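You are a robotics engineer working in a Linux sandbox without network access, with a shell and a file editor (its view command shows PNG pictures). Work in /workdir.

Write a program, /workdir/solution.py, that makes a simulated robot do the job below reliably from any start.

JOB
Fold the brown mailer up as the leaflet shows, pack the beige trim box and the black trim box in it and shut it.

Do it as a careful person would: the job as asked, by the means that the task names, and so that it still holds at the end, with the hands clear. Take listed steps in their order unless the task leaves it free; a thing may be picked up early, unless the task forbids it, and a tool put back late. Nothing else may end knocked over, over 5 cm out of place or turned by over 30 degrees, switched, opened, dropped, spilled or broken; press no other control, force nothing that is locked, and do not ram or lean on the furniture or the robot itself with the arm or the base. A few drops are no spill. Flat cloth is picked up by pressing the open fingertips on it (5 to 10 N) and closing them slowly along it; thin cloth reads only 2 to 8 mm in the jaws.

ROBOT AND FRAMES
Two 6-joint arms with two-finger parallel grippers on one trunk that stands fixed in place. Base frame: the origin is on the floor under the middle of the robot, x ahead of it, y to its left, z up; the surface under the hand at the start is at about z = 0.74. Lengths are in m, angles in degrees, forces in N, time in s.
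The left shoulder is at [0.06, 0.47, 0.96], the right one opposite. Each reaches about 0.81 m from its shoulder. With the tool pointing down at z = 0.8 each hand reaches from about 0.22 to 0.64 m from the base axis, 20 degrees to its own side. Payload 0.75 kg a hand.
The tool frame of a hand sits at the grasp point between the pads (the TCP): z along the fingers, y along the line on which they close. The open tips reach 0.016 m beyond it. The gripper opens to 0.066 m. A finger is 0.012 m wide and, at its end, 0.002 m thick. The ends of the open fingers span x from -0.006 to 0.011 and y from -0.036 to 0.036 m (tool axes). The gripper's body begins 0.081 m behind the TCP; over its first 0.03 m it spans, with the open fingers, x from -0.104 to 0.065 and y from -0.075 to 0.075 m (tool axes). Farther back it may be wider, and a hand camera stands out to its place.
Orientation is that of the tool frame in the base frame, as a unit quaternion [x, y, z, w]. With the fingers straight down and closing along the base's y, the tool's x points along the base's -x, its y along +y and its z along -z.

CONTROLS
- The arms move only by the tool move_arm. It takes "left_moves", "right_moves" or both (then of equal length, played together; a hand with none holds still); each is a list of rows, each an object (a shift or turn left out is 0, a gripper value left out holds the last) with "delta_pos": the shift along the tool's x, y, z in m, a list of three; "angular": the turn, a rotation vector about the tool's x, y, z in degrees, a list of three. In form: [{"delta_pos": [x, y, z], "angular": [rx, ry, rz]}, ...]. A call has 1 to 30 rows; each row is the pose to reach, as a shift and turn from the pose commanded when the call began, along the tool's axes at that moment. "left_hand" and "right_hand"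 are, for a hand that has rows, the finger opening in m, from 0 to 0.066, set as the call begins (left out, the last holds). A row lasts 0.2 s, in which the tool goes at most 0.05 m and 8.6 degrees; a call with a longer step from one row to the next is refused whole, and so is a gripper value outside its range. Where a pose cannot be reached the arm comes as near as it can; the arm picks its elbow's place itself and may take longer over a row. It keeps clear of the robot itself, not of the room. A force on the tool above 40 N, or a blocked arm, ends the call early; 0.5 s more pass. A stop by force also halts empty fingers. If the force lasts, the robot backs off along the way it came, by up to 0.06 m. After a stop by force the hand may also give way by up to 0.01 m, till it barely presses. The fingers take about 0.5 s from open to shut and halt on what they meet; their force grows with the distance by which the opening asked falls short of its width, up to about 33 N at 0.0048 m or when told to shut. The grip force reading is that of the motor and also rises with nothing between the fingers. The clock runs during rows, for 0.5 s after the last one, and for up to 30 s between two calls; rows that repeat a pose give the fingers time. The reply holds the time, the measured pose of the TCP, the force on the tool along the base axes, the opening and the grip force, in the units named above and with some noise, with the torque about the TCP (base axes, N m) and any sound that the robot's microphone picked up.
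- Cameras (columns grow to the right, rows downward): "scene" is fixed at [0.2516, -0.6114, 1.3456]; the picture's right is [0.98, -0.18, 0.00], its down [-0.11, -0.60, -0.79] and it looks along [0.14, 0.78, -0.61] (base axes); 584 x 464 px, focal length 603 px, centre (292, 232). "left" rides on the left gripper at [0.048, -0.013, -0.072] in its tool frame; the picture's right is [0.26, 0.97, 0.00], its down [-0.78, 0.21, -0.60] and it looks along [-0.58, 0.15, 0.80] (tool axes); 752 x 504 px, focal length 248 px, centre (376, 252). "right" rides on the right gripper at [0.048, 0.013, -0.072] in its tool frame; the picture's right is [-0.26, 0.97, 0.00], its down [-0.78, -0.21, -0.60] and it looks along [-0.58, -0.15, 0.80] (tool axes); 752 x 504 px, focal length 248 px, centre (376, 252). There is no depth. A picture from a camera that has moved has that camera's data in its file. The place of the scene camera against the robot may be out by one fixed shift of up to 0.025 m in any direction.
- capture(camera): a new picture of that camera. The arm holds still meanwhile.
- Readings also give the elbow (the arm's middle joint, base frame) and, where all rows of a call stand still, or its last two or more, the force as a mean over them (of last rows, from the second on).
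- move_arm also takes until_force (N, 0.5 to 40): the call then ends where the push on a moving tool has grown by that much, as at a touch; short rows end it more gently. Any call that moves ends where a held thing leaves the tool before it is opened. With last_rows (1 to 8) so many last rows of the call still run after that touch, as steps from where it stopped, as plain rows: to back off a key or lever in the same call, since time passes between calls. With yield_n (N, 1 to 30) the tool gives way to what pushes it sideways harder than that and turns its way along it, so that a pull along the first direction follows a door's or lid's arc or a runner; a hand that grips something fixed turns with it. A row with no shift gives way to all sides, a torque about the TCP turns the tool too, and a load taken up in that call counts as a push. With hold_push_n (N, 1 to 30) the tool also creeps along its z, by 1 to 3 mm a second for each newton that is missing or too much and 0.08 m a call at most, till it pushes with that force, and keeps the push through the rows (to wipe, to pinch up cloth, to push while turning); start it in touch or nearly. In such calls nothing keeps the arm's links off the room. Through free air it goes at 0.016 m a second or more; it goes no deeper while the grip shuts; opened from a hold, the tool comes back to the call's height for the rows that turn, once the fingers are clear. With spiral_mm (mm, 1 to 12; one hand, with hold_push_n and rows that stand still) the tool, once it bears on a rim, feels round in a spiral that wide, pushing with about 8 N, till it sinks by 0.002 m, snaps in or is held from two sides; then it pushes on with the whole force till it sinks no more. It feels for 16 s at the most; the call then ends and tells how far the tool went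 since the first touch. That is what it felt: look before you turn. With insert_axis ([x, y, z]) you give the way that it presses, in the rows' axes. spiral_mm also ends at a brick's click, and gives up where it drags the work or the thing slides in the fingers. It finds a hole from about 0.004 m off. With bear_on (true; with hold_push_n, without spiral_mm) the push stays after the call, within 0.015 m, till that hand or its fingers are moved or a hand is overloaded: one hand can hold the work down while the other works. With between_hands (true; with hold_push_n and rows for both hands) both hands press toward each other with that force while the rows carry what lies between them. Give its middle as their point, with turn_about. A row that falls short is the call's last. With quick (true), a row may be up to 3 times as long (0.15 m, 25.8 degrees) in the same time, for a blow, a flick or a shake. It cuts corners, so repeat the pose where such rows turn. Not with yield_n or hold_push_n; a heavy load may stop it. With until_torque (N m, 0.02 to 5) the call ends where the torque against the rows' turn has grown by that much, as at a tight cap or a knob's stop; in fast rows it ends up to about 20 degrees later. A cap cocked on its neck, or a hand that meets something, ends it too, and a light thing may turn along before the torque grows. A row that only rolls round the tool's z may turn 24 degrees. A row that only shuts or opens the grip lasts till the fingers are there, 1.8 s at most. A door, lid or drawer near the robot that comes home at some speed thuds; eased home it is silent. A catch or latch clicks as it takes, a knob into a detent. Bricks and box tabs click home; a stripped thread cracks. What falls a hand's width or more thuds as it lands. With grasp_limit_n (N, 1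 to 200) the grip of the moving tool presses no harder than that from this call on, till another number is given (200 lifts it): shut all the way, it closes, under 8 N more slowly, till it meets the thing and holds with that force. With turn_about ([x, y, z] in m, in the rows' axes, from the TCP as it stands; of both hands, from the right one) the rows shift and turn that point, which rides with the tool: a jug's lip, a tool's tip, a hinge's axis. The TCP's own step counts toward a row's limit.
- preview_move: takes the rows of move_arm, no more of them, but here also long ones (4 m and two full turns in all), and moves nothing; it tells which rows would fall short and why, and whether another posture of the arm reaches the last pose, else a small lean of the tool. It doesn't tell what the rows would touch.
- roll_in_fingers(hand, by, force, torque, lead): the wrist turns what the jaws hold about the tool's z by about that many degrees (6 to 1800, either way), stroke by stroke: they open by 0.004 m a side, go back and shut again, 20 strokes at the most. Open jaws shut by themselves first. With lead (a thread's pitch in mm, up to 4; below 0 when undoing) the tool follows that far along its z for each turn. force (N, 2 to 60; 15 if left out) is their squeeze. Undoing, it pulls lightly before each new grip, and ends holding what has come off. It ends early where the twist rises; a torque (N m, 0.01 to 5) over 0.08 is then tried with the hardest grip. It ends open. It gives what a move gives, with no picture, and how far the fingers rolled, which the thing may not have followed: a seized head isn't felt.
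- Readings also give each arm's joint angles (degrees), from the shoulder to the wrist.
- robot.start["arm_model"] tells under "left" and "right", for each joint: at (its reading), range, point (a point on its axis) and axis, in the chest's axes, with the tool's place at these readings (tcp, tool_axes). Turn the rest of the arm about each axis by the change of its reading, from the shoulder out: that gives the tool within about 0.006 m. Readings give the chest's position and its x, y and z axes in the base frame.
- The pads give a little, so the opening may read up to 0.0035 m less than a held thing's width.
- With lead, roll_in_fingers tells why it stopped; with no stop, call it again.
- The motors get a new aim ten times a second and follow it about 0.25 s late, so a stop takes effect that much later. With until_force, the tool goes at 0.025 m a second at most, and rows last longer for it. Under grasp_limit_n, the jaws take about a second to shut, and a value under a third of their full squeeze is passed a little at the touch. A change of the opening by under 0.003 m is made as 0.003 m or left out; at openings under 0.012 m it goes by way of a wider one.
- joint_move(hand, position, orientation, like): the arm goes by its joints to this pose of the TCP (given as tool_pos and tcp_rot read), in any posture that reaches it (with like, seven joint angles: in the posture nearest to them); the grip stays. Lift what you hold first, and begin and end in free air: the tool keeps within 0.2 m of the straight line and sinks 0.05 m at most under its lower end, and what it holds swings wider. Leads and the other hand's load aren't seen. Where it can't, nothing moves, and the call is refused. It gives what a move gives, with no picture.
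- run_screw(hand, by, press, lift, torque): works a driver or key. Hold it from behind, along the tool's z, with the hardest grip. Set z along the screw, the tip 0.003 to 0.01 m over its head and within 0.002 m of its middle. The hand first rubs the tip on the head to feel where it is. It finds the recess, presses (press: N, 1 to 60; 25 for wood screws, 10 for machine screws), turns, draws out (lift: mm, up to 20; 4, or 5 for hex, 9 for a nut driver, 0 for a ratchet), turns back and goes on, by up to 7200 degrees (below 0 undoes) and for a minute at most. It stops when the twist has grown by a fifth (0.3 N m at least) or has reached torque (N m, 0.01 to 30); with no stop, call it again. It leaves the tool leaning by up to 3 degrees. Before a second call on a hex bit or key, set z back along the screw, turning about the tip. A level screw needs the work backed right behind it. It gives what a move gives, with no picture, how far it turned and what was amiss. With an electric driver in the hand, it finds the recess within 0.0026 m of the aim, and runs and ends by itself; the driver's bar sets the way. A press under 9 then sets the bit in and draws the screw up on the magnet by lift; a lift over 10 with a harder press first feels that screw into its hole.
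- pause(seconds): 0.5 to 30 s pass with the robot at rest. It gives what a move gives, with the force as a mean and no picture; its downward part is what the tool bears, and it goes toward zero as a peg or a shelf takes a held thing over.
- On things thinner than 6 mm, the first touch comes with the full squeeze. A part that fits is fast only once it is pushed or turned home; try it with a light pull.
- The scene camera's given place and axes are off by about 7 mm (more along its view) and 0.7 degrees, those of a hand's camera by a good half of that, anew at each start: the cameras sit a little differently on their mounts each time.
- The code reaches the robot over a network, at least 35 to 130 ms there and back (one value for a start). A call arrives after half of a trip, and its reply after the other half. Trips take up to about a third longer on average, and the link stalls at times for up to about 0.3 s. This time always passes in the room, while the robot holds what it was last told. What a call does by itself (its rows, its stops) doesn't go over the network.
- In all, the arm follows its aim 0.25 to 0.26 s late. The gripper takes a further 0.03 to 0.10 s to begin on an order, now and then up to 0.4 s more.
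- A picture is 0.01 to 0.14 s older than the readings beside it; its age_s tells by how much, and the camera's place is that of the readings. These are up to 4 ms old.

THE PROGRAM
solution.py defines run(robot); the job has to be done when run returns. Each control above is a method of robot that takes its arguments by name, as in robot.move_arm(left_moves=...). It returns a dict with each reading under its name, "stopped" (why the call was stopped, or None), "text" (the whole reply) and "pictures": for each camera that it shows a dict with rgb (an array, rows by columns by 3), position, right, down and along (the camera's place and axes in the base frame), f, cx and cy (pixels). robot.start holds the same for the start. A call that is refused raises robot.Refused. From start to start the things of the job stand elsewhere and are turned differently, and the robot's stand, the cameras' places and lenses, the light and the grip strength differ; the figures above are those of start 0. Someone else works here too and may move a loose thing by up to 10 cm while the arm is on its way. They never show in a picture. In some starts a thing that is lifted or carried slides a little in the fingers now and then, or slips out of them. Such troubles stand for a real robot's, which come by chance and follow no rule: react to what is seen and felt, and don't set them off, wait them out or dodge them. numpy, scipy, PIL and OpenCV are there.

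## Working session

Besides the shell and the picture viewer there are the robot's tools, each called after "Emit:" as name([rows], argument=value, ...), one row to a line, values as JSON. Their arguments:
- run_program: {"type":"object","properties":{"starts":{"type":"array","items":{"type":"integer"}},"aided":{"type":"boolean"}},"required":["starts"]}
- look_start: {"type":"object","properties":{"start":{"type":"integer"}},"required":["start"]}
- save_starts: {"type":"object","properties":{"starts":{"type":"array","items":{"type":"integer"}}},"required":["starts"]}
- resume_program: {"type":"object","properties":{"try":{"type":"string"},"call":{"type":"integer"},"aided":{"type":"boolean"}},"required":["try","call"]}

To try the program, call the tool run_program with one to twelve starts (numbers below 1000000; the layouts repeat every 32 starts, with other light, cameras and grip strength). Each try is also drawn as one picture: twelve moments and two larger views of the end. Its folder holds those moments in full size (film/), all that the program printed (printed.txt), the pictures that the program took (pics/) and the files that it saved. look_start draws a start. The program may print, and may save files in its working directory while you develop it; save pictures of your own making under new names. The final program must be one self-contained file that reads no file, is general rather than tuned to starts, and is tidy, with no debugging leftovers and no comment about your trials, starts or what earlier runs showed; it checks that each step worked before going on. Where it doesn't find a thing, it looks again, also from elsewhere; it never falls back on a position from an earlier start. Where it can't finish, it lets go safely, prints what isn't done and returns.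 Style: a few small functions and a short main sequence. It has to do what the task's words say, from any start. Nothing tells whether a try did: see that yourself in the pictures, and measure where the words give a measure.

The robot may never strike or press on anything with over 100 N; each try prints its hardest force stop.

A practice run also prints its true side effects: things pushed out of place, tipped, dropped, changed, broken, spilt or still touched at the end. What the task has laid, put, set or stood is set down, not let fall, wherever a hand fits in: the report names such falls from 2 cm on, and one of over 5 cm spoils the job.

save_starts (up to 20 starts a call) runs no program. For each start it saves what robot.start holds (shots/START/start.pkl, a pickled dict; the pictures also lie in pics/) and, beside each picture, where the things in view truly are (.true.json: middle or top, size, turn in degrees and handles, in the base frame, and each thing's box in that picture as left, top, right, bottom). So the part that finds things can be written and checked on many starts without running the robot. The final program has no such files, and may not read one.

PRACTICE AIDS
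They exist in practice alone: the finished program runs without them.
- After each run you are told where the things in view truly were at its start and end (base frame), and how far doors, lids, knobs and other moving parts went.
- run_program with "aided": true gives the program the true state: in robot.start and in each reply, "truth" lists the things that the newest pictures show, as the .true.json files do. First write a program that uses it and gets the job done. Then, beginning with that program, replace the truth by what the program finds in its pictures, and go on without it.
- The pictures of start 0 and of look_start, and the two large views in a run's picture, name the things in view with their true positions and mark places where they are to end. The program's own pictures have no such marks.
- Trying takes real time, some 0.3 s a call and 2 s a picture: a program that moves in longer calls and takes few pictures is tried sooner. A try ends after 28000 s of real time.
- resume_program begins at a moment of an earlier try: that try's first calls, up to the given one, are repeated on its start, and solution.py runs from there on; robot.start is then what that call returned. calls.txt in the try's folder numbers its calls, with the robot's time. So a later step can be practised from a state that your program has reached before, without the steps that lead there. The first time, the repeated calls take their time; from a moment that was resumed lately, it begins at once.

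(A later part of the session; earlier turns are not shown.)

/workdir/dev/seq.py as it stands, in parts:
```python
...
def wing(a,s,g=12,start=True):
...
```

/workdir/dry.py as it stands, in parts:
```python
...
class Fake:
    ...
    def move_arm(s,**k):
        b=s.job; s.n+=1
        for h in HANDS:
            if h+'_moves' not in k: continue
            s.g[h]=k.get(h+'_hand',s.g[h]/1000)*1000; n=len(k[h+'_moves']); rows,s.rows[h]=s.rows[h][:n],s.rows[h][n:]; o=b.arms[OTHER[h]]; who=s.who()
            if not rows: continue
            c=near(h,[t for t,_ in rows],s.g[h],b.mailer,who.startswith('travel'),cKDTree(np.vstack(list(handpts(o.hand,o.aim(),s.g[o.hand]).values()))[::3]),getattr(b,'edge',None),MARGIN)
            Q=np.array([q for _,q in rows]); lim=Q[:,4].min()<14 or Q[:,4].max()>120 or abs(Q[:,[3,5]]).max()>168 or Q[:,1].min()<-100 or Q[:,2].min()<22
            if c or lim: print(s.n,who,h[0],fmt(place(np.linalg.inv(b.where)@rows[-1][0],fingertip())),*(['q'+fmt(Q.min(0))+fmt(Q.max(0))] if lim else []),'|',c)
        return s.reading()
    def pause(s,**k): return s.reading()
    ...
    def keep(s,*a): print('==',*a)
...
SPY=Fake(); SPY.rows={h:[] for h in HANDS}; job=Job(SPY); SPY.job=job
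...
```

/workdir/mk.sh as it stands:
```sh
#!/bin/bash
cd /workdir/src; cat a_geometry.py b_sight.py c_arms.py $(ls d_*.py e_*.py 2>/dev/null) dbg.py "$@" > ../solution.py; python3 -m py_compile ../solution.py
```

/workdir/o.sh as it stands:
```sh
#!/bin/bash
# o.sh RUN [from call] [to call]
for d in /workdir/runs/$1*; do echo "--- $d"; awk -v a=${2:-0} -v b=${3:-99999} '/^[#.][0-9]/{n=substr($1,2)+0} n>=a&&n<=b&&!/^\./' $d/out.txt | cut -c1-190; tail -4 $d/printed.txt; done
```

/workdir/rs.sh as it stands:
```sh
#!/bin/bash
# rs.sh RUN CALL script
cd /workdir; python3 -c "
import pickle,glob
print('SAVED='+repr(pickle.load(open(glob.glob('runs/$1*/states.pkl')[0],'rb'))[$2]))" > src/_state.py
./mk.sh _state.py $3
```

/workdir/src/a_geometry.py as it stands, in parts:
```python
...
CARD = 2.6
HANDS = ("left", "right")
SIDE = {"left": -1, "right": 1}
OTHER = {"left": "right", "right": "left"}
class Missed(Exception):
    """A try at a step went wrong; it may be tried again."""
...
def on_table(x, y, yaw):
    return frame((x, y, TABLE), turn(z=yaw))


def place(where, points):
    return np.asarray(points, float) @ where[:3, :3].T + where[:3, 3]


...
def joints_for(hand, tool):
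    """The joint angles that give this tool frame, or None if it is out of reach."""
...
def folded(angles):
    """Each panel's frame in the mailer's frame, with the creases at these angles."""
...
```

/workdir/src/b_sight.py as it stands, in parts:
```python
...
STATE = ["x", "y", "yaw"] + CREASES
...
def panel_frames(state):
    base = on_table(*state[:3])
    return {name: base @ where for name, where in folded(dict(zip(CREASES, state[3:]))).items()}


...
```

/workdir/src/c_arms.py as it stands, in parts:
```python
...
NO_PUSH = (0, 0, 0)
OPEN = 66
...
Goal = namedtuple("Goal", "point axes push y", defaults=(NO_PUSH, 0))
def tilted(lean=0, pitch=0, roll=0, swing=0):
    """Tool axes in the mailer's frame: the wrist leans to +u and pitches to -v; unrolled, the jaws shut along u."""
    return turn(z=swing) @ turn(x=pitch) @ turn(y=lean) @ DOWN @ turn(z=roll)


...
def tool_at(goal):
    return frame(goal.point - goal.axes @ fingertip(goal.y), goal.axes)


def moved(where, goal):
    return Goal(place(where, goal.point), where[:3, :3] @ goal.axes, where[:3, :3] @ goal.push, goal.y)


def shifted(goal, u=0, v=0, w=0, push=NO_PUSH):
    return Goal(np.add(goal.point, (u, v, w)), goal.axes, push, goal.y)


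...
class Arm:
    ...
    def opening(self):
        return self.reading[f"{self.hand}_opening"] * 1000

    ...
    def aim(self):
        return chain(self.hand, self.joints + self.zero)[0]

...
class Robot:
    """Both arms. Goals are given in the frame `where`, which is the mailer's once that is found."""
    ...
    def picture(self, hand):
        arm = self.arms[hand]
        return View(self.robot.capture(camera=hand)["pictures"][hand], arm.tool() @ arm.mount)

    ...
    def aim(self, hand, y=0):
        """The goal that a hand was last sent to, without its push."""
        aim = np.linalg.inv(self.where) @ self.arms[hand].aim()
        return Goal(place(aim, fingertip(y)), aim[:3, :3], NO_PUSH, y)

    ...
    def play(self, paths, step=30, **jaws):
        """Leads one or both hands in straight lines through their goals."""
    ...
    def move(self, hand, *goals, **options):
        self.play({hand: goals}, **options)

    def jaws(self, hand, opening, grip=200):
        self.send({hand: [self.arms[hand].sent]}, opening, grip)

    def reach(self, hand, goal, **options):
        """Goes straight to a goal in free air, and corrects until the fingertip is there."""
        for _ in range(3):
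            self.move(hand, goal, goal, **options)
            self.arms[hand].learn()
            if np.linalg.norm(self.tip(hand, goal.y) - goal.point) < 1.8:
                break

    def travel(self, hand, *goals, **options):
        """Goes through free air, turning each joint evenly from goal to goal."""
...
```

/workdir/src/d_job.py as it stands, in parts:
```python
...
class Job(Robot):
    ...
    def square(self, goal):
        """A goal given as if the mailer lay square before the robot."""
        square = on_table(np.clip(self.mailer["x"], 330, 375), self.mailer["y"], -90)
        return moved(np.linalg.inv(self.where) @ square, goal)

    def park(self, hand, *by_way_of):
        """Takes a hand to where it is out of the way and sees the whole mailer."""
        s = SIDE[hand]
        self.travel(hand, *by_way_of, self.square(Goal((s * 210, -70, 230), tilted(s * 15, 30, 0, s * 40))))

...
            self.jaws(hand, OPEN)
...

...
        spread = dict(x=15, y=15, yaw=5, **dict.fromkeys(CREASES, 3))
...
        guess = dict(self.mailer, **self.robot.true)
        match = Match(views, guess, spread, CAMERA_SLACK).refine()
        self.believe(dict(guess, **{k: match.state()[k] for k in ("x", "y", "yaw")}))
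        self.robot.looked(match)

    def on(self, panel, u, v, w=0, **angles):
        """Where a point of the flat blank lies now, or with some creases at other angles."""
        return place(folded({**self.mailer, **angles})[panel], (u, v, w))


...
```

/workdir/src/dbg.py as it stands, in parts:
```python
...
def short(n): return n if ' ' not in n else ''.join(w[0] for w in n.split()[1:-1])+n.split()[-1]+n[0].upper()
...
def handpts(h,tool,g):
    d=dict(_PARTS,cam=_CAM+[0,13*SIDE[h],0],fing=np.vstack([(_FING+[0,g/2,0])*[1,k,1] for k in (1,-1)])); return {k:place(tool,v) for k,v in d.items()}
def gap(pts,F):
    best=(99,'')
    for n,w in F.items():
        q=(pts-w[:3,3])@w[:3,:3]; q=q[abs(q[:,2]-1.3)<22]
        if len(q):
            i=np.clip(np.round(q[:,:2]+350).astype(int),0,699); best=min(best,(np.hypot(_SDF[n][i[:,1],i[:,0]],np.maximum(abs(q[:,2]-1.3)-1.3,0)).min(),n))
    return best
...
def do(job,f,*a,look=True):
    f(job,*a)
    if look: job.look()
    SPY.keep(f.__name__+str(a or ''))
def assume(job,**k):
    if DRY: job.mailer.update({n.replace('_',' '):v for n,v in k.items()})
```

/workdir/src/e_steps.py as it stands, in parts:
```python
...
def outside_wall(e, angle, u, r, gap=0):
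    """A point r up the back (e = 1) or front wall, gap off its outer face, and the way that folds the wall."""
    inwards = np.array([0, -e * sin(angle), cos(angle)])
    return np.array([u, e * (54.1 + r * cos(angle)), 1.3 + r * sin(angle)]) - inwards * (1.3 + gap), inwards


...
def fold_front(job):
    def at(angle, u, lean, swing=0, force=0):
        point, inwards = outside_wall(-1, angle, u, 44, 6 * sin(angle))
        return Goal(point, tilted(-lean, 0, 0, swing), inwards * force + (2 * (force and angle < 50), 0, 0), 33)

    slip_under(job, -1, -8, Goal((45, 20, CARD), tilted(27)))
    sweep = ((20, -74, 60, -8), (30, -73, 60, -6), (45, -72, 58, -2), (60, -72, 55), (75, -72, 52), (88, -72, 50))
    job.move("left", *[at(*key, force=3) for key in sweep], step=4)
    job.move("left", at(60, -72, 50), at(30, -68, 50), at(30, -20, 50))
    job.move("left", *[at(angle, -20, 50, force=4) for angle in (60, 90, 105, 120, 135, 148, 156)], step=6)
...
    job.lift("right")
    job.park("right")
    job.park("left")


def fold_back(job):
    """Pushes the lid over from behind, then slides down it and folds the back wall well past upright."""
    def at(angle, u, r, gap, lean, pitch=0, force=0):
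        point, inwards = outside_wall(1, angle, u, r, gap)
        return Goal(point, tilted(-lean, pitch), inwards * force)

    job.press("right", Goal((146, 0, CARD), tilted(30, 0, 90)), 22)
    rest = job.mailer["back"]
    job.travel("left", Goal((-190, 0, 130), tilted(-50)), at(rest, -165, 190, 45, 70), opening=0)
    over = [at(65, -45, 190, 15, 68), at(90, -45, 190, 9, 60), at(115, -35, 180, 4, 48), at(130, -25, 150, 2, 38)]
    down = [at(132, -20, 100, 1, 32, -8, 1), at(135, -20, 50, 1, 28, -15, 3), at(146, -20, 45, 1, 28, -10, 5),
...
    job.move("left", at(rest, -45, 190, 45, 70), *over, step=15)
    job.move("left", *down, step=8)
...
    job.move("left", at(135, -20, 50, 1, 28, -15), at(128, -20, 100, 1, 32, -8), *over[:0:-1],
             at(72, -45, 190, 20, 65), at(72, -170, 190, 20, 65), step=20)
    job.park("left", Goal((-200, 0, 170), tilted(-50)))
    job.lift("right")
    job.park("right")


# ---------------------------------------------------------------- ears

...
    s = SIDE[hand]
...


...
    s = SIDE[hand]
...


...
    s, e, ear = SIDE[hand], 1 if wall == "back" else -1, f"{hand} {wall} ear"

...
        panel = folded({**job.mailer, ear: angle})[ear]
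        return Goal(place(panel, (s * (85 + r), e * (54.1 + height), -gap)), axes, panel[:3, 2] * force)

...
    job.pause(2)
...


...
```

```bash
cd /workdir; python3 - <<'E'
s=open('src/e_steps.py').read()
i=s.index('# ---------------------------------------------------------------- ears')
s=s[:i]+'''# ---------------------------------------------------------------- ears

def hold_front(job, hand):
    """Pinches the front wall, keeping it upright and the mailer down on the table."""
    s = SIDE[hand]
    grip = Goal((s * 32, job.on("front", 0, -100, CARD / 2)[1], 44), tilted(s * 35, 0, s * 90))
    job.travel(hand, shifted(grip, s * 120, -10, 130), shifted(grip, s * 35, 0, 60), opening=44)
    job.reach(hand, shifted(grip, s * 18, 0, 32))
    job.move(hand, grip, step=10)
    job.jaws(hand, 0, 20)
    if not 0.5 < job.arms[hand].opening() < 5:
        raise Missed("the front wall is not in the jaws")
    job.move(hand, shifted(grip, w=-1, push=(0, 0, -14)))


def let_go(job, hand):
    s = SIDE[hand]
    job.move(hand, job.aim(hand))
    job.jaws(hand, 30)
    job.move(hand, shifted(job.aim(hand), s * 35, 0, 60))
    job.park(hand, shifted(job.aim(hand), s * 85, -10, 70))


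def fold_ear(job, hand, wall, top=165):
    """Sweeps an ear well past square. The fingertip stays low, where it has little leverage on the wall."""
    s, e, ear = SIDE[hand], 1 if wall == "back" else -1, f"{hand} {wall} ear"

    def at(angle, gap, r=40, height=12, force=0):
        swing = s * np.interp(angle, (0, 40, 110, 150), (10, 0, 0, -8))
        axes = tilted(s * 46, 0, 0, swing) if e > 0 else tilted(s * 46, 0, -s * 30)
        panel = folded({**job.mailer, ear: angle})[ear]
        return Goal(place(panel, (s * (85 + r), e * (54.1 + height), -gap)), axes, panel[:3, 2] * force)

    start = min(job.mailer[ear], 60) - 10
    job.travel(hand, Goal((s * 180, e * 60, 90), at(0, 0).axes), at(start, 12, 65, 35), opening=0)
    job.reach(hand, at(start, 12))
    job.move(hand, *[at(angle, 5, force=2) for angle in np.linspace(start + 10, top, 11)], step=8)
    job.pause(2)
    job.move(hand, *[at(angle, 6) for angle in (140, 120, 100, 80)], Goal((s * 150, e * 20, 75), at(60, 0).axes), step=15)


def stand_back(job):
    """Pushes the back wall upright again."""
    def at(angle, u=-70, gap=0, force=0):
        point, inwards = outside_wall(1, angle, u, 40, gap + 5)
        return Goal(point, tilted(-55, 0, 0, -28), inwards * force)

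    job.travel("left", Goal((-190, 20, 110), tilted(-50)), shifted(at(60, -165, 8), w=15), opening=0)
    job.move("left", at(60, gap=8), at(75, force=1), at(92, force=2), step=10)
    job.pause()
    job.move("left", at(75), at(70, gap=10), shifted(at(70, -165, 10), w=15), step=15)
    job.travel("left", Goal((-190, 20, 110), tilted(-50)))
'''
s=s.replace("""for angle in (60, 90, 105, 120, 135, 148, 156)], step=6)
    job.pause(2)""","""for angle in (60, 90, 105, 120, 135, 148, 156)], step=6)
    job.pause(8)""").replace("""    job.move("left", *[at(angle, -20, 50) for angle in (130, 110, 90, 65)], Goal((-60, -85, 90), tilted(-45), NO_PUSH, 33))""","""    job.move("left", *[at(angle, -20, 50) for angle in (130, 110, 90, 65)], step=10)
    job.move("left", Goal((-60, -88, 90), tilted(-45), NO_PUSH, 33))""")
s=s.replace("""at(146, -20, 45, 1, 28, -10, 4),
            at(156, -20, 45, 1, 28, -5, 4)]""","""at(146, -20, 45, 1, 28, -10, 5),
            at(156, -20, 45, 1, 28, -5, 8)]""").replace("""    job.move("left", *down, step=8)
    job.pause(2)""","""    job.move("left", *down, step=8)
    job.pause(8)""")
open('src/e_steps.py','w').write(s)
s=open('src/d_job.py').read()
s=s.replace('''    def views(self):
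        for hand in HANDS:
            self.jaws(hand, OPEN)
        return [self.picture(hand) for hand in HANDS]

    def look(self, **spread):
        """Finds the mailer anew from both parked hands."""''','''    def views(self, hands=HANDS):
        for hand in hands:
            self.jaws(hand, OPEN)
        return [self.picture(hand) for hand in hands]

    def look(self, hands=HANDS, **spread):
        """Finds the mailer anew from parked hands."""''').replace("        views = self.views()\n        guess","        views = self.views(hands)\n        guess")
open('src/d_job.py','w').write(s)
E
cat > src/x2.py <<'E'
def main(job):
    do(job,fold_front); assume(job,front=87); do(job,fold_back); assume(job,back=87)
    for hand in ('right','left'):
        hold_front(job,OTHER[hand]); job.look(hands=[hand]); SPY.keep('held')
        fold_ear(job,hand,'back'); assume(job,back=70,**{hand+'_back_ear':95}); fold_ear(job,hand,'front'); assume(job,**{hand+'_front_ear':95})
        if hand=='left': stand_back(job)
        job.park(hand); job.look(hands=[hand]); SPY.keep('ears')
        if hand=='right': let_go(job,'left')
E
./rs.sh 084 175 x2.py; python3 dry.py; echo; python3 dry.py "job.mailer.update(y=150,x=365)" | sed -n '/fold_back$/,$p'
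```

```text
7 slip_under<fold_front l (-94 -97 34) | rail/innerL:2
8 slip_under<fold_front l (-58 -98 36) | rail/innerL:1
== fold_front
== fold_back

== fold_backTraceback (most recent call last):
  File "/workdir/dry.py", line 39, in <module>
    main(job)
    ~~~~^^^^^
  File "<string>", line 1012, in main
  File "<string>", line 840, in hold_front
Missed: the front wall is not in the jaws
Traceback (most recent call last):
  File "/workdir/dry.py", line 39, in <module>
    main(job)
    ~~~~^^^^^
  File "<string>", line 1012, in main
  File "<string>", line 840, in hold_front
Missed: the front wall is not in the jaws
```

```bash
cd /workdir; sed -i "s/s.g\[h\]=k.get(h+'_hand',s.g\[h\]\/1000)\*1000;/s.g[h]=max(k.get(h+'_hand',s.g[h]\/1000)*1000,2.6*(k.get('grasp_limit_n',200)<200));/" dry.py; python3 dry.py| sed -n '/fold_back$/,$p'; echo; python3 dry.py "job.mailer.update(y=150,x=365)" | sed -n '/fold_back$/,$p'
```

```text
== fold_back
== held
37 fold_ear r (48 38 14) | rail/wingR:0 body/wingR:0 d405/wingR:7 rail/lid:0
38 fold_ear r (150 20 75) | rail/lid:3 body/wingR:0 rail/wingR:10
41 fold_ear r (48 -38 14) | rail/innerR:9 d405/wingR:8
42 fold_ear r (150 -20 75) | d405/wingR:8
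== ears
== held
57 fold_ear l (-48 43 18) | d405/wingL:0
58 fold_ear l (-150 20 75) | d405/wingL:1
61 fold_ear l (-48 -38 14) | rail/innerL:6 d405/wingL:8
62 fold_ear l (-150 -20 75) | rail/innerL:7 d405/wingL:8
64 stand_back l (-70 59 41) | rail/wingL:0
65 stand_back l (-165 83 48) | rail/wingL:0
== ears

== fold_back
== held
37 fold_ear r (48 38 14) | rail/wingR:0 body/wingR:0 d405/wingR:7 rail/lid:0
38 fold_ear r (150 20 75) | rail/lid:3 body/wingR:0 rail/wingR:10
41 fold_ear r (48 -38 14) | rail/innerR:9 d405/wingR:8
42 fold_ear r (150 -20 75) | d405/wingR:8
== ears
== held
57 fold_ear l (-48 43 18) | d405/wingL:0
58 fold_ear l (-150 20 75) | d405/wingL:1
61 fold_ear l (-48 -38 14) | rail/innerL:6 d405/wingL:8
62 fold_ear l (-150 -20 75) | rail/innerL:7 d405/wingL:8
64 stand_back l (-70 59 41) | rail/wingL:0
65 stand_back l (-165 83 48) | rail/wingL:0
== ears
```

```bash
cd /workdir; cat > opt.py <<'E'
import os,glob; os.chdir('/tmp')
exec(''.join(open(f).read() for f in sorted(glob.glob('/workdir/src/[a-e]_*.py'))+['/workdir/src/dbg.py']))
def clear(hand,goal,states,g=0,shaft=14,ys=(60,150),x=365,verbose=False,skip=()):
    out={}
    for y in ys:
        t=tool_at(moved(on_table(x,y,-90),goal)); q=joints_for(hand,t)
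        if q is None: return -50
        out[f'q{y}']=min(q[4]-8,170-abs(q[5]),170-abs(q[3]),q[2]-15)
    d=handpts(hand,t,g); loc=np.linalg.inv(t); d['fing']=d['fing'][place(loc,d['fing'])[:,2]<16-shaft]
    a=np.vstack(list(d.values())); out['trunk']=np.linalg.norm(np.maximum(a[:,[0,2]]-[170,840],0),axis=1).min()-8
    for st in states:
        F=panel_frames([{**st,'x':x,'y':y,'yaw':-90}.get(k,0) for k in STATE])
        for k,v in d.items():
            c,n=min(gap(v,{n:f for n,f in F.items() if not(k=='fing' and n in skip)}),(v[:,2].min()-740,'table')); c=c*(4 if k=='fing' else 1); out[f'{k}/{short(n)}']=min(c,out.get(f'{k}/{short(n)}',99))
    if verbose: return ' '.join(f'{k}:{v:.0f}' for k,v in out.items() if v<22)
    return min(out.values())
E
cat > t7.py <<'E'
exec(open('/workdir/opt.py').read())
import itertools
for wall,e in (('back',1),('front',-1)):
  for ang in ((0,60,110,165) if e>0 else (0,165)):
    ear=f'right {wall} ear'; sts=[{'front':90,'back':b,ear:ang,'right inner':14} for b in (87,72)]
    pan=folded(sts[0])[ear]; p=place(pan,(125,e*(54.1+12+8*(ang>100)),-5)); R=[]
    for lean,swing,roll in itertools.product((30,38,46,54,62),(-45,-30,-15,0,15),(-120,-90,-60,-30,0,30,60,90)):
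        if e<0 and lean==30: continue
        R.append((clear('right',Goal(p,tilted(lean,0,roll,swing)),sts,ys=(100,)),lean,swing,roll))
    R.sort(reverse=True); print(wall,ang,[(round(r[0]),*r[1:]) for r in R[:9]])
E
time python3 t7.py
```

```text
back 0 [(3, 54, -15, 0), (2, 62, 0, -90), (1, 54, -30, -30), (1, 62, 0, -60), (1, 62, -15, -90), (0, 54, -15, 30), (0, 62, 15, -60), (0, 62, 15, -90), (0, 62, -15, -60)]
back 60 [(16, 46, 0, -90), (16, 46, 0, -30), (14, 46, 0, 60), (13, 46, 0, 90), (13, 46, -15, 60), (13, 54, -15, -60), (12, 46, -15, -30), (12, 46, -15, -120), (11, 46, 15, -90)]
back 110 [(17, 54, -15, -90), (13, 46, 0, 0), (12, 54, -15, -60), (10, 30, -45, 0), (10, 62, 0, -60), (10, 30, -30, 0), (10, 38, -15, 0), (10, 46, -15, 0), (10, 46, -15, 90)]
back 165 [(6, 54, -30, 0), (3, 46, -45, 90), (1, 54, -15, 0), (0, 62, 15, 0), (0, 62, 15, -60), (0, 62, 15, -90), (0, 62, 15, -120), (0, 62, 0, 0), (0, 62, 0, -60)]
front 0 [(13, 46, -45, -30), (10, 46, -45, 0), (8, 46, -15, 30), (8, 54, -15, 0), (7, 54, -15, -120), (6, 46, -15, 60), (6, 62, -15, -60), (5, 38, -45, -60), (5, 62, 0, -60)]
front 165 [(2, 54, 15, 30), (1, 54, 15, -60), (0, 62, 15, -60), (0, 62, 15, -90), (0, 62, 15, -120), (0, 62, 0, -60), (0, 62, 0, -90), (0, 62, -15, -60), (0, 62, -15, -90)]
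real	0m5.111s
user	0m5.184s
sys	0m0.112s
```

```bash
cd /workdir; sed -i "s/sts,ys=(100,))/sts,ys=(100,),skip=(ear,wall))/; s/(0,60,110,165) if e>0 else (0,165)/(0,30,60,110,165) if e>0 else (0,90,165)/; s/(30,38,46,54,62),(-45,-30,-15,0,15),(-120,-90,-60,-30,0,30,60,90)/(34,40,46,52,58),(-30,-20,-10,0,10,20),(-90,-60,-40,-20,0,20,40,60,90)/" t7.py; python3 t7.py
```

```text
back 0 [(24, 46, 0, -40), (23, 46, 10, -40), (22, 52, 20, -60), (21, 46, 20, -40), (21, 46, 0, -60), (20, 46, 10, -60), (20, 52, 20, -90), (20, 46, 10, -90), (19, 46, -10, 40)]
back 30 [(24, 46, 0, -40), (19, 46, 0, -60), (18, 46, 0, -20), (18, 46, -10, -20), (18, 46, 0, 60), (18, 46, -10, 60), (18, 46, -10, -40), (18, 46, -10, -60), (17, 46, 0, -90)]
back 60 [(17, 46, 0, -20), (16, 52, -20, -60), (16, 46, -10, 60), (16, 46, -10, 90), (16, 46, -10, -20), (16, 46, -10, -40), (16, 46, -10, -90), (16, 46, 0, -90), (16, 46, -10, -60)]
back 110 [(14, 52, -10, -90), (14, 46, -10, 0), (13, 40, -10, 0), (13, 46, 0, 0), (12, 52, -20, -60), (12, 52, -20, -90), (11, 58, -20, -90), (11, 58, -10, -60), (10, 52, -20, -40)]
back 165 [(4, 52, -30, 0), (3, 52, -20, 0), (2, 58, -20, 0), (2, 52, -30, -20), (2, 58, -30, 0), (1, 52, -30, -90), (1, 58, -20, -20), (0, 58, 20, 40), (0, 58, 20, 20)]
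front 0 [(31, 40, 20, 40), (31, 40, 20, -60), (31, 40, 20, 60), (31, 40, 20, -90), (31, 40, 20, 90), (29, 34, 20, 20), (29, 34, 20, -60), (29, 34, 20, 40), (29, 34, 20, 60)]
front 90 [(19, 34, 0, 20), (18, 40, 0, 20), (16, 46, 0, 90), (15, 40, 10, 20), (15, 40, 0, 0), (14, 34, 10, 20), (14, 46, -10, 60), (13, 46, -10, 40), (13, 46, -10, 90)]
front 165 [(21, 52, 0, -60), (19, 34, 0, 40), (19, 34, 0, -90), (19, 52, 0, -90), (19, 34, 0, 90), (18, 58, 0, -60), (17, 46, 0, 40), (17, 46, 0, -60), (17, 46, 0, -90)]
```

```bash
cd /workdir; cat > t7.py <<'E'
exec(open('/workdir/opt.py').read())
import itertools
R=[]
for lean,swing,roll in itertools.product((52,58,64,70,76),(-50,-40,-30,-20,-10),(-90,-60,-30,0,30,45,60,75,90,110,130)):
    c=[]
    for b in (68,92):
        st={'front':90,'back':b,'left back ear':95,'left front ear':95,'left inner':20}
        c.append(clear('left',Goal(outside_wall(1,b,-74,48,5)[0],tilted(-lean,0,roll,swing)),[st],skip=('back','left back ear')))
    R.append((min(c),lean,swing,roll))
R.sort(reverse=True); print([(round(r[0]),*r[1:]) for r in R[:14]])
E
python3 t7.py
```

```text
[(16, 70, -50, 60), (13, 70, -50, 90), (13, 70, -40, 60), (12, 70, -50, 75), (10, 70, -50, 110), (10, 64, -50, 110), (10, 70, -40, 90), (9, 70, -40, 110), (9, 70, -30, 45), (9, 70, -50, 45), (9, 70, -40, 45), (9, 76, -30, 60), (9, 76, -40, 60), (9, 76, -50, 60)]
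```

```bash
cd /workdir; python3 - <<'E'
s=open('src/e_steps.py').read()
i=s.index('def fold_ear(')
s=s[:i]+'''def fold_ear(job, hand, wall, top=165):
    """Sweeps an ear well past square. The fingertip stays low, where it has little leverage on the wall."""
    s, e, ear = SIDE[hand], 1 if wall == "back" else -1, f"{hand} {wall} ear"

    def at(angle, gap, r=40, rise=0, force=0):
        lean, height, swing = (np.interp(angle, (0, 40, 110, 160), row)
                               for row in ((46, 46, 46, 52), (12, 12, 14, 20), (5, 0, -10, -25)))
        axes = tilted(s * lean, 0, 0, s * swing) if e > 0 else tilted(s * (lean - 3), 0, -s * 55)
        panel = folded({**job.mailer, ear: angle})[ear]
        return Goal(place(panel, (s * (85 + r), e * (54.1 + height + rise), -gap)), axes, panel[:3, 2] * force)

    start = min(job.mailer[ear], 60) - 10
    job.travel(hand, Goal((s * 180, e * 60, 90), at(0, 0).axes), at(start, 12, 65, 25), opening=0)
    job.reach(hand, at(start, 12))
    job.move(hand, *[at(angle, 5, force=2) for angle in np.linspace(start + 10, top, 11)], step=8)
    job.pause(2)
    job.move(hand, *[at(angle, 6) for angle in (140, 120, 100, 80)], Goal((s * 150, e * 20, 75), at(60, 0).axes), step=15)


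def stand_back(job):
    """Pushes the back wall upright again, by the root of the left wing."""
    def at(angle, u=-98, gap=0, force=0):
        point, inwards = outside_wall(1, angle, u, 98, gap + 6)
        return Goal(point, tilted(-62, 0, 30, -25), inwards * force)

    job.travel("left", Goal((-200, 20, 130), tilted(-50)), at(62, -170, 8), opening=0)
    job.move("left", at(62, gap=8), at(75, force=0.5), at(92, force=1), step=10)
    job.pause()
    job.move("left", at(75), at(75, -170, 10), step=15)
    job.travel("left", Goal((-200, 20, 130), tilted(-50)))
'''
open('src/e_steps.py','w').write(s)
E
./rs.sh 084 175 x2.py; python3 dry.py| sed -n '/fold_back$/,$p'
```

```text
== fold_back
== held
37 fold_ear r (48 39 22) | rail/wingR:4
== ears
== held
== ears
```

Emit:
resume_program(try="084_start30", call=175, aided=true)

```text
start 30: the program ran to its end; ended at 610 s after 94 calls; force stops 0; side effects: ml box front is still touched; picture: runs/091_start30/film.png
truly, at the start (base frame, m): brown mailer middle [0.321, -0.024, 0.741], turned -93.0 degrees; trim box middle [0.307, -0.342, 0.75], turned -115.0 degrees; brown mailer inside top [0.325, -0.024, 0.743], turned -93.0 degrees; trim box middle [0.462, -0.269, 0.75], turned -169.0 degrees; brown mailer right inner wall middle [0.313, -0.213, 0.741], turned to 0.0 degrees (shut 90.0, open 0.0); brown mailer front wall middle [0.236, -0.02, 0.741], turned to 0.0 degrees (shut 90.0, open 0.0); brown mailer right wall top middle [0.315, -0.178, 0.741], turned to 0.0 degrees (shut 90.0, open 0.0); brown mailer left front ear middle [0.242, 0.089, 0.741], turned to -0.0 degrees (shut 90.0, open 0.0); brown mailer left outer wall middle [0.327, 0.096, 0.741], turned to -0.0 degrees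 (shut 90.0, open 0.0); brown mailer back wall middle [0.407, -0.027, 0.741], turned to -0.0 degrees (shut 90.0, open 0.0); brown mailer left wall top middle [0.328, 0.131, 0.741], turned to 0.0 degrees (shut 90.0, open 0.0); brown mailer right front ear middle [0.233, -0.128, 0.741], turned to -0.0 degrees (shut 90.0, open 0.0); brown mailer right outer wall middle [0.316, -0.143, 0.741], turned to -0.0 degrees (shut 90.0, open 0.0); brown mailer left back ear middle [0.41, 0.081, 0.741], turned to 0.0 degrees (shut 90.0, open 0.0); brown mailer left inner wall middle [0.33, 0.165, 0.741], turned to 0.0 degrees (shut 90.0, open 0.0); brown mailer right back ear middle [0.401, -0.136, 0.741], turned to 0.0 degrees (shut 90.0, open 0.0)
truly, at the end (base frame, m): brown mailer middle [0.359, 0.069, 0.742], turned -87.0 degrees; trim box middle [0.307, -0.342, 0.75], turned -115.0 degrees; brown mailer inside top [0.363, 0.069, 0.743], turned -87.0 degrees; trim box middle [0.462, -0.269, 0.75], turned -169.0 degrees; brown mailer front wall middle [0.304, 0.066, 0.773], turned to 88.8 degrees (shut 90.0, open 0.0); brown mailer right front ear middle [0.332, -0.021, 0.772], turned to 82.5 degrees (shut 90.0, open 0.0); brown mailer right outer wall middle [0.365, -0.051, 0.742], turned to 0.3 degrees (shut 90.0, open 0.0); brown mailer right back ear middle [0.405, -0.033, 0.772], turned to 37.7 degrees (shut 90.0, open 0.0); brown mailer back wall middle [0.414, 0.072, 0.773], turned to 86.9 degrees (shut 90.0, open 0.0); brown mailer left front ear middle [0.323, 0.155, 0.772], turned to 83.4 degrees (shut 90.0, open 0.0); brown mailer lid middle [0.418, 0.072, 0.857], turned to 0.4 degrees (shut 90.0, open 0.0); brown mailer right wall top middle [0.367, -0.086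, 0.742], turned to 1.0 degrees (shut 90.0, open 0.0); brown mailer right lid wing middle [0.421, -0.028, 0.857], turned to 5.8 degrees (shut 90.0, open 0.0); brown mailer left back ear middle [0.386, 0.154, 0.773], turned to 91.5 degrees (shut 90.0, open 0.0); brown mailer right inner wall middle [0.368, -0.119, 0.75], turned to 13.9 degrees (shut 90.0, open 0.0); brown mailer left outer wall middle [0.352, 0.189, 0.742], turned to 0.1 degrees (shut 90.0, open 0.0)
truly, parts that move: brown mailer right inner wall turns from 90 (shut) to 0 (open) degrees: 0 at the start, 0 to 35.9 on the way, 13.9 at the end; brown mailer front wall turns from 90 (shut) to 0 (open) degrees: 0 at the start, 0 to 150.4 on the way, 88.8 at the end; brown mailer right wall top turns from 90 (shut) to 0 (open) degrees: 0 at the start, -0.1 to 1.3 on the way, 1 at the end; brown mailer left front ear turns from 90 (shut) to 0 (open) degrees: -0 at the start, -37.3 to 147.6 on the way, 83.4 at the end; brown mailer left outer wall turns from 90 (shut) to 0 (open) degrees: -0 at the start, -0.1 to 0.3 on the way, 0.1 at the end; brown mailer back wall turns from 90 (shut) to 0 (open) degrees: -0 at the start, -0 to 147.3 on the way, 86.9 at the end; brown mailer left wall top turns from 90 (shut) to 0 (open) degrees: 0 at the start, -0.1 to 0.9 on the way, 0.8 at the end; brown mailer right front ear turns from 90 (shut) to 0 (open) degrees: -0 at the start, -42.3 to 145.3 on the way, 82.5 at the end
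```

```bash
cd /workdir; ./o.sh 091
```

```text
--- /workdir/runs/091_start30
#183 slip_under<fold_front l (-109 -94 6) e(1 1 1) F(-3 -3 6) g64.8  | rail/innerL:0
#184 slip_under<fold_front l (-79 -99 2) e(-5 -3 -5) F(-11 -4 -11) front=8 fearL=31
#185 fold_front<do l (-79 -66 37) e(-7 -3 -8) F(-5 -7 -11) y=67 front=89 fearL=37
#186 fold_front<do l (-26 -98 14) e(-6 -4 -5) F(-9 -7 4) g65.3 y=64 yaw=-86 front=79 fearL=31
#187 fold_front<do l (-22 -21 25) e(-2 -5 2) F(-17 -16 23) g63.8 x=357 y=66 yaw=-90 front=147 fearL=-26 fearR=-25
#188 pause front=150 fearL=-37 fearR=-42
#189 fold_front<do l (-21 -79 38) e(-1 0 0) F(4 5 -3) g64.8 front=91 fearL=-16 fearR=-22
#190 fold_front<do l (-60 -88 89) e(0 0 -1) F(5 3 -5) g64.8 front=89
#197 look share 0.94 n 758 (362 60 -90) err (0.6 -1.2 -0.2) 
== 197 fold_front x=357 y=66 yaw=-90 innerR=14 front=89 fearL=-16 back=40 fearR=-22 bearL=21 innerL=17
#203 press<fold_back r (144 4 4) e(-2 4 1) F(-2 1 24) x=359
#205 fold_back<do l (-34 -20 156) e(-1 3 2) F(0 3 3) back=113 outerR=2 lid=9 tilt=2
#206 fold_back<do l (-24 -36 120) e(1 4 2) F(-5 -4 2) back=125
#207 fold_back<do l (-16 18 37) e(4 4 16) F(1 6 14) back=141 outerR=-0 bearL=-7 bearR=-8 lid=2 tilt=0
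#208 pause back=147 bearL=-26 bearR=-26
#209 fold_back<do l (-172 135 177) e(-2 2 2) F(2 10 -3) back=87 bearL=-4 bearR=-11
#216 look share 0.91 n 708 (362 62 -90) err (0.2 -0.4 -0.8) 
== 216 fold_back x=358 y=67 yaw=-89 innerR=14 front=89 fearL=-16 back=86 fearR=-22 bearL=-4 innerL=17 bearR=-11
#220 hold_front l (-32 -55 44) e(0 0 0) F(-5 -3 4) g44.0 
#221 jaws<hold_front l (-30 -55 44) e(2 0 0) F(-1 -3 2) g2.2 x=357
#222 hold_front l (-30 -55 43) e(2 0 0) F(2 3 20) g2.2 
#224 look share 0.92 n 338 (363 61 -90) err (1.0 -1.2 -0.9) 
== 224 held x=358 y=67 yaw=-89 innerR=14 front=89 fearL=-16 back=86 fearR=-22 bearL=-4 innerL=17 bearR=-11
#228 fold_ear r (51 45 24) e(3 6 1) F(5 -2 4) x=365 y=75 yaw=-84 front=87 back=82 bearR=38 wingR=6
#230 fold_ear r (151 21 76) e(1 1 1) F(-4 5 -5) 
#233 fold_ear r (55 -29 20) e(7 9 -2) F(2 6 1) x=361 y=72 yaw=-87 front=89 fearR=145
#235 fold_ear r (151 -20 75) e(1 0 0) F(-4 4 -5) fearR=82
#238 look share 0.96 n 335 (365 67 -88) err (0.5 -0.4 -0.3) 
== 238 ears x=360 y=72 yaw=-88 innerR=14 front=89 fearL=-16 back=82 fearR=82 bearL=-4 innerL=17 bearR=38 wingR=6
#239 let_go l (-27 -57 43) e(1 0 0) F(-1 2 -5) g2.0 x=358 y=68 yaw=-89
#241 let_go l (-63 -57 103) e(0 0 0) F(6 4 -3) g30.0 
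#247 hold_front r (32 -56 44) e(0 -1 0) F(5 -3 4) g44.0 
#248 jaws<hold_front r (30 -55 45) e(-2 0 1) F(1 -2 3) g2.5 x=360
#249 hold_front r (30 -56 43) e(-2 -1 0) F(-1 0 17) g2.5 
#251 look share 0.93 n 284 (365 65 -88) err (0.6 0.5 0.1) 
== 251 held x=360 y=69 yaw=-88 innerR=14 front=89 fearL=-16 back=81 fearR=82 bearL=-4 innerL=17 bearR=38 wingR=6
#254 fold_ear l (-49 43 24) e(-1 2 1) F(-4 -4 5) back=71 bearL=163
#256 fold_ear l (-150 19 75) e(0 -1 0) F(3 5 -6) bearL=92
#258 reach<fold_ear l (-117 -83 13) e(-1 0 0) F(-5 -3 4) fearL=-7
#259 fold_ear l (-54 -32 20) e(-6 7 -2) F(-3 6 4) fearL=147
#260 pause yaw=-87
#261 fold_ear l (-149 -20 74) e(1 0 -1) F(4 5 -5) fearL=83
#263 stand_back l (-98 58 99) e(0 0 0) F(3 9 -5) back=90
#265 stand_back l (-170 96 92) e(0 0 0) F(2 9 -6) back=87
#269 look share 0.88 n 281 (363 65 -87) err (0.1 0.2 -0.4) 
== 269 ears x=359 y=69 yaw=-87 innerR=14 front=89 fearL=83 back=87 fearR=82 bearL=92 innerL=17 bearR=38 wingR=6
== 269 end x=359 y=69 yaw=-87 innerR=14 front=89 fearL=83 back=87 fearR=82 bearL=92 innerL=17 bearR=38 wingR=6
```

```bash
cd /workdir; cat >> src/dbg.py <<'E'
def stepwise():
    Robot.move=lambda s,hand,*goals,**o:[s.play({hand:[g]},**o) for g in goals] if sys._getframe(1).f_code.co_name not in ('travel','reach') else s.play({hand:goals},**o)
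E
cat > src/x2.py <<'E'
def main(job):
    stepwise()
    fold_ear(job,'right','back'); fold_ear(job,'right','front')
E
./rs.sh 091 224 x2.py
```

```text
(no output)
```

Emit:
resume_program(try="091_start30", call=224, aided=true)

```text
start 30: the program ran to its end; ended at 538 s after 38 calls; force stops 0; side effects: ml box front is still touched; picture: runs/092_start30/film.png
truly, at the start (base frame, m): brown mailer middle [0.321, -0.024, 0.741], turned -93.0 degrees; trim box middle [0.307, -0.342, 0.75], turned -115.0 degrees; brown mailer inside top [0.325, -0.024, 0.743], turned -93.0 degrees; trim box middle [0.462, -0.269, 0.75], turned -169.0 degrees; brown mailer right inner wall middle [0.313, -0.213, 0.741], turned to 0.0 degrees (shut 90.0, open 0.0); brown mailer front wall middle [0.236, -0.02, 0.741], turned to 0.0 degrees (shut 90.0, open 0.0); brown mailer right wall top middle [0.315, -0.178, 0.741], turned to 0.0 degrees (shut 90.0, open 0.0); brown mailer left front ear middle [0.242, 0.089, 0.741], turned to -0.0 degrees (shut 90.0, open 0.0); brown mailer left outer wall middle [0.327, 0.096, 0.741], turned to -0.0 degrees (shut 90.0, open 0.0); brown mailer back wall middle [0.407, -0.027, 0.741], turned to -0.0 degrees (shut 90.0, open 0.0); brown mailer left wall top middle [0.328, 0.131, 0.741], turned to 0.0 degrees (shut 90.0, open 0.0); brown mailer right front ear middle [0.233, -0.128, 0.741], turned to -0.0 degrees (shut 90.0, open 0.0); brown mailer right outer wall middle [0.316, -0.143, 0.741], turned to -0.0 degrees (shut 90.0, open 0.0); brown mailer left back ear middle [0.41, 0.081, 0.741], turned to 0.0 degrees (shut 90.0, open 0.0); brown mailer left inner wall middle [0.33, 0.165, 0.741], turned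 to 0.0 degrees (shut 90.0, open 0.0); brown mailer right back ear middle [0.401, -0.136, 0.741], turned to 0.0 degrees (shut 90.0, open 0.0)
truly, at the end (base frame, m): brown mailer middle [0.36, 0.072, 0.742], turned -87.0 degrees; trim box middle [0.307, -0.342, 0.75], turned -115.0 degrees; brown mailer inside top [0.364, 0.072, 0.743], turned -87.0 degrees; trim box middle [0.462, -0.269, 0.75], turned -169.0 degrees; brown mailer front wall middle [0.306, 0.069, 0.773], turned to 88.4 degrees (shut 90.0, open 0.0); brown mailer left front ear middle [0.294, 0.177, 0.771], turned to -15.5 degrees (shut 90.0, open 0.0); brown mailer right inner wall middle [0.369, -0.116, 0.75], turned to 13.9 degrees (shut 90.0, open 0.0); brown mailer right wall top middle [0.367, -0.083, 0.742], turned to 1.1 degrees (shut 90.0, open 0.0); brown mailer right front ear middle [0.333, -0.017, 0.772], turned to 82.7 degrees (shut 90.0, open 0.0); brown mailer right outer wall middle [0.366, -0.048, 0.742], turned to 0.0 degrees (shut 90.0, open 0.0); brown mailer right back ear middle [0.408, -0.03, 0.773], turned to 36.5 degrees (shut 90.0, open 0.0); brown mailer left outer wall middle [0.355, 0.192, 0.742], turned to 0.1 degrees (shut 90.0, open 0.0); brown mailer right lid wing middle [0.43, -0.025, 0.857], turned to 5.0 degrees (shut 90.0, open 0.0); brown mailer back wall middle [0.418, 0.074, 0.773], turned to 83.5 degrees (shut 90.0, open 0.0); brown mailer left back ear middle [0.415, 0.183, 0.771], turned to -4.5 degrees (shut 90.0, open 0.0); brown mailer left wall top middle [0.353, 0.226, 0.742], turned to 0.8 degrees (shut 90.0, open 0.0)
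truly, parts that move: brown mailer right inner wall turns from 90 (shut) to 0 (open) degrees: 0 at the start, 0 to 13.9 on the way, 13.9 at the end; brown mailer front wall turns from 90 (shut) to 0 (open) degrees: 0 at the start, 0 to 150.4 on the way, 88.4 at the end; brown mailer right wall top turns from 90 (shut) to 0 (open) degrees: 0 at the start, 0 to 1.3 on the way, 1.1 at the end; brown mailer left front ear turns from 90 (shut) to 0 (open) degrees: -0 at the start, -37.3 to 37.2 on the way, -15.5 at the end; brown mailer left outer wall turns from 90 (shut) to 0 (open) degrees: -0 at the start, -0 to 0.2 on the way, 0.1 at the end; brown mailer back wall turns from 90 (shut) to 0 (open) degrees: -0 at the start, -0 to 147.3 on the way, 83.5 at the end; brown mailer left wall top turns from 90 (shut) to 0 (open) degrees: 0 at the start, -0.1 to 0.9 on the way, 0.8 at the end; brown mailer right front ear turns from 90 (shut) to 0 (open) degrees: -0 at the start, -42.3 to 144.5 on the way, 82.7 at the end
```

```bash
cd /workdir; ./o.sh 092 | sed 's/<listcomp>//; s/fold_ear//'
```

```text
--- /workdir/runs/092_start30
#227  r (122 65 11) e(-1 -4 -1) F(-4 9 -5) bearR=2
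#228  r (124 52 13) e(-2 -4 0) F(-4 9 -6) back=88 bearR=14
#229  r (123 43 15) e(-1 -2 1) F(-3 9 -5) bearR=27
#230  r (119 32 16) e(0 -1 1) F(-3 9 -5) back=89 bearR=42
#231  r (117 31 16) e(7 7 0) F(0 6 -6) bearR=45 wingR=2
#232  r (110 28 17) e(10 10 -1) F(3 7 -6) x=362 y=71 yaw=-86 bearR=57 wingR=12
#233  r (87 15 20) e(-1 0 2) F(1 -1 -2) x=365 y=74 yaw=-84 front=87 back=84 bearR=80 wingR=5
#234  r (73 15 20) e(-2 -1 2) F(5 -5 4) bearR=37
#235  r (63 23 23) e(-1 3 3) F(4 -3 4) 
#236  r (55 32 23) e(0 3 2) F(5 -3 4) 
#237  r (52 44 23) e(4 5 1) F(5 -4 5) 
#239  r (59 25 22) e(0 1 1) F(-5 4 -7) 
#240  r (73 19 19) e(1 2 0) F(-4 3 -7) 
#241  r (86 16 19) e(1 2 1) F(-4 5 -7) 
#242  r (100 19 18) e(1 2 0) F(-4 5 -7) 
#243  r (150 21 75) e(0 1 0) F(-4 4 -5) 
#246  r (122 -68 14) e(3 7 1) F(3 -3 3) fearR=-19
#247  r (126 -57 14) e(1 6 1) F(4 -5 3) fearR=-9
#248  r (126 -45 14) e(1 4 1) F(5 -5 4) fearR=6
#249  r (122 -32 15) e(0 5 1) F(6 -5 4) fearR=21
#250  r (115 -23 15) e(1 3 1) F(5 -5 2) fearR=35
#251  r (102 -20 15) e(-2 -2 0) F(5 -5 3) fearR=56
#252  r (90 -15 16) e(-1 -1 1) F(7 -4 3) fearR=80
#253  r (77 -17 16) e(-1 -2 0) F(6 -4 4) fearR=106
#254  r (64 -21 18) e(-1 -3 0) F(6 -2 4) fearR=132
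#255  r (58 -24 20) e(3 3 0) F(3 3 4) fearR=144
#256  r (56 -26 20) e(8 12 -1) F(3 6 1) x=362 yaw=-86
#258  r (60 -20 19) e(1 3 0) F(5 -3 1) x=360 y=72 fearR=128
#259  r (72 -12 18) e(0 4 1) F(-1 2 -4) fearR=110
#260  r (86 -13 15) e(1 1 -1) F(-4 4 -6) fearR=90
#261  r (98 -15 16) e(-1 1 1) F(-6 6 -5) fearR=83
#262  r (149 -20 75) e(-1 0 0) F(-4 4 -5) 
== 262 end x=360 y=72 yaw=-87 innerR=14 front=88 fearL=-16 back=84 fearR=83 bearL=-4 innerL=17 bearR=36 wingR=5
```

```bash
cd /workdir; cat > t7.py <<'E'
exec(open('/workdir/opt.py').read())
import itertools
wall,e='back',1; ear=f'right {wall} ear'
for roll in (-90,-60,-40,-20,0,20,40):
  o=[]
  for ang in (-20,15,30,45,60,80,110,140,165):
    R=[]
    for lean,swing in itertools.product((36,42,48,54,60),(-40,-30,-20,-10,0,10)):
        if ang<20 and swing<0 or ang<40 and swing<-10 or ang<50 and swing<-20: continue
        c=[]
        for b in ((72,92) if ang<100 else (72,84)):
            st={'front':90,'back':b,ear:ang,'right inner':16}; p=place(folded(st)[ear],(123,54.1+16+6*(ang>100),-5))
            c.append(clear('right',Goal(p,tilted(lean,0,roll,swing)),[st],ys=(100,),skip=(ear,wall)))
        R.append((round(min(c)),lean,swing))
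    o.append(max(R))
  print(roll,*[f'{c}({l},{s})' for c,l,s in o])
E
python3 t7.py
```

```text
-90 18(48,10) 20(48,10) 16(42,-10) 13(42,-10) 12(48,0) 15(48,-10) 18(54,-10) 9(60,-10) 1(54,-30)
-60 18(48,10) 21(48,10) 20(48,10) 19(48,0) 17(48,-10) 12(54,0) 14(54,-20) 6(36,-40) 1(60,-20)
-40 13(48,10) 25(48,10) 26(48,0) 22(48,0) 18(42,0) 9(54,10) 9(54,-40) 3(36,-40) 1(36,-40)
-20 12(48,10) 11(48,10) 12(48,-10) 18(48,-10) 15(48,-10) 14(36,-10) 12(48,-10) 7(54,-20) 3(54,-20)
0 10(48,0) 15(48,0) 14(48,-10) 12(54,10) 8(54,0) 5(48,-20) 15(48,0) 13(48,-10) 10(54,-20)
20 11(48,0) 12(48,10) 13(48,-10) 11(48,-10) 9(48,-10) 4(48,-40) 7(48,-20) 3(36,-40) 0(60,10)
40 14(48,0) 19(48,0) 21(48,0) 13(48,-10) 7(54,10) 6(48,-20) 10(54,-20) 0(60,10) 0(60,10)
```

```bash
cd /workdir; python3 - <<'E'
s=open('src/e_steps.py').read()
i=s.index('def fold_ear('); j=s.index('def stand_back(')
s=s[:i]+'''# At each angle of an ear: the fingertip's height up the wall, and the hand's lean, roll and swing.
EAR_SWEEPS = {"back": ((0, 16, 48, -55, 10), (30, 16, 48, -55, 5), (60, 16, 48, -50, -10), (80, 16, 48, -35, -12),
                       (110, 20, 48, -10, -10), (140, 22, 50, 0, -12), (165, 22, 54, 0, -22)),
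              "front": ((0, 24, 40, 90, 15), (90, 24, 42, 90, -8), (130, 32, 36, 90, -6), (165, 40, 30, 90, 0))}


def fold_ear(job, hand, wall):
    """Sweeps an ear well past square, with the hand turned so that it clears the lid's wing."""
    s, e, ear = SIDE[hand], 1 if wall == "back" else -1, f"{hand} {wall} ear"
    angles, *columns = zip(*EAR_SWEEPS[wall])

    def at(angle, gap, r=37, rise=0, force=0):
        height, lean, roll, swing = (np.interp(angle, angles, column) for column in columns)
        panel = folded({**job.mailer, ear: angle})[ear]
        point = place(panel, (s * (85 + r), e * (54.1 + height + rise), -gap))
        return Goal(point, tilted(s * lean, 0, s * roll, s * swing), panel[:3, 2] * force)

    start = min(job.mailer[ear], 60) - 10
    job.travel(hand, Goal((s * 190, e * 50, 100), at(0, 0).axes), at(start, 12, 65, 25), opening=0)
    job.reach(hand, at(start, 12))
    job.move(hand, *[at(angle, 5, force=2) for angle in np.linspace(start + 10, 168, 12)], step=8)
    job.pause(4)
    job.move(hand, *[at(angle, 7) for angle in (145, 125, 105, 85)], shifted(at(80, 45), w=35), step=15)


'''+s[j:]
open('src/e_steps.py','w').write(s)
E
cat > t7.py <<'E'
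exec(open('/workdir/opt.py').read())
for wall,e in (('back',1),('front',-1)):
  ear=f'right {wall} ear'; A,*C=zip(*EAR_SWEEPS[wall])
  for ang in range(-30,170,15):
    h,l,r,s=(np.interp(ang,A,c) for c in C); o=[]
    for b in ((72,92) if ang<100 else (72,84)):
        st={'front':90,'back':b,ear:ang,'right inner':16,'right back ear' if e<0 else 'zz':95}; p=place(folded(st)[ear],(122,e*(54.1+h),-5))
        o.append(clear('right',Goal(p,tilted(l,0,r,s)),[st],skip=(ear,wall),verbose=True))
    print(wall,ang,*[' '.join(w for w in x.split() if int(w.split(':')[1])<14) for x in o],sep=' | ')
E
python3 t7.py | grep ":"
cat > src/x2.py <<'E'
def main(job):
    for hand in ('right','left'):
        if hand=='left': hold_front(job,OTHER[hand]); job.look(hands=[hand]); SPY.keep('held')
        fold_ear(job,hand,'back'); assume(job,back=70,**{hand+'_back_ear':95}); fold_ear(job,hand,'front'); assume(job,**{hand+'_front_ear':95})
        if hand=='left': stand_back(job)
        job.park(hand); job.look(hands=[hand]); SPY.keep('ears')
        if hand=='right': let_go(job,'left')
E
./rs.sh 091 224 x2.py; python3 dry.py
```

```text
back | 75 | q150:13 | q150:12 rail/innerR:9
back | 90 | q150:12 | q150:12 rail/innerR:4
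back | 105 | q150:13 | q150:12
back | 120 | q150:13 | q150:12
back | 135 | q150:12 | q150:11
back | 150 | q150:8 | q150:8
back | 165 | q150:4 | q150:4 rail/wingR:11
front | 90 | q150:11 | q150:11
front | 105 | q60:13 q150:13 | q60:13 q150:13 rail/wingR:12
front | 120 | q60:13 | q60:13 rail/wingR:13
3 fold_ear r (50 42 24) | rail/wingR:4 rail/innerR:9
4 fold_ear r (137 27 54) | rail/wingR:7 rail/innerR:9
== ears
== held
== ears
```

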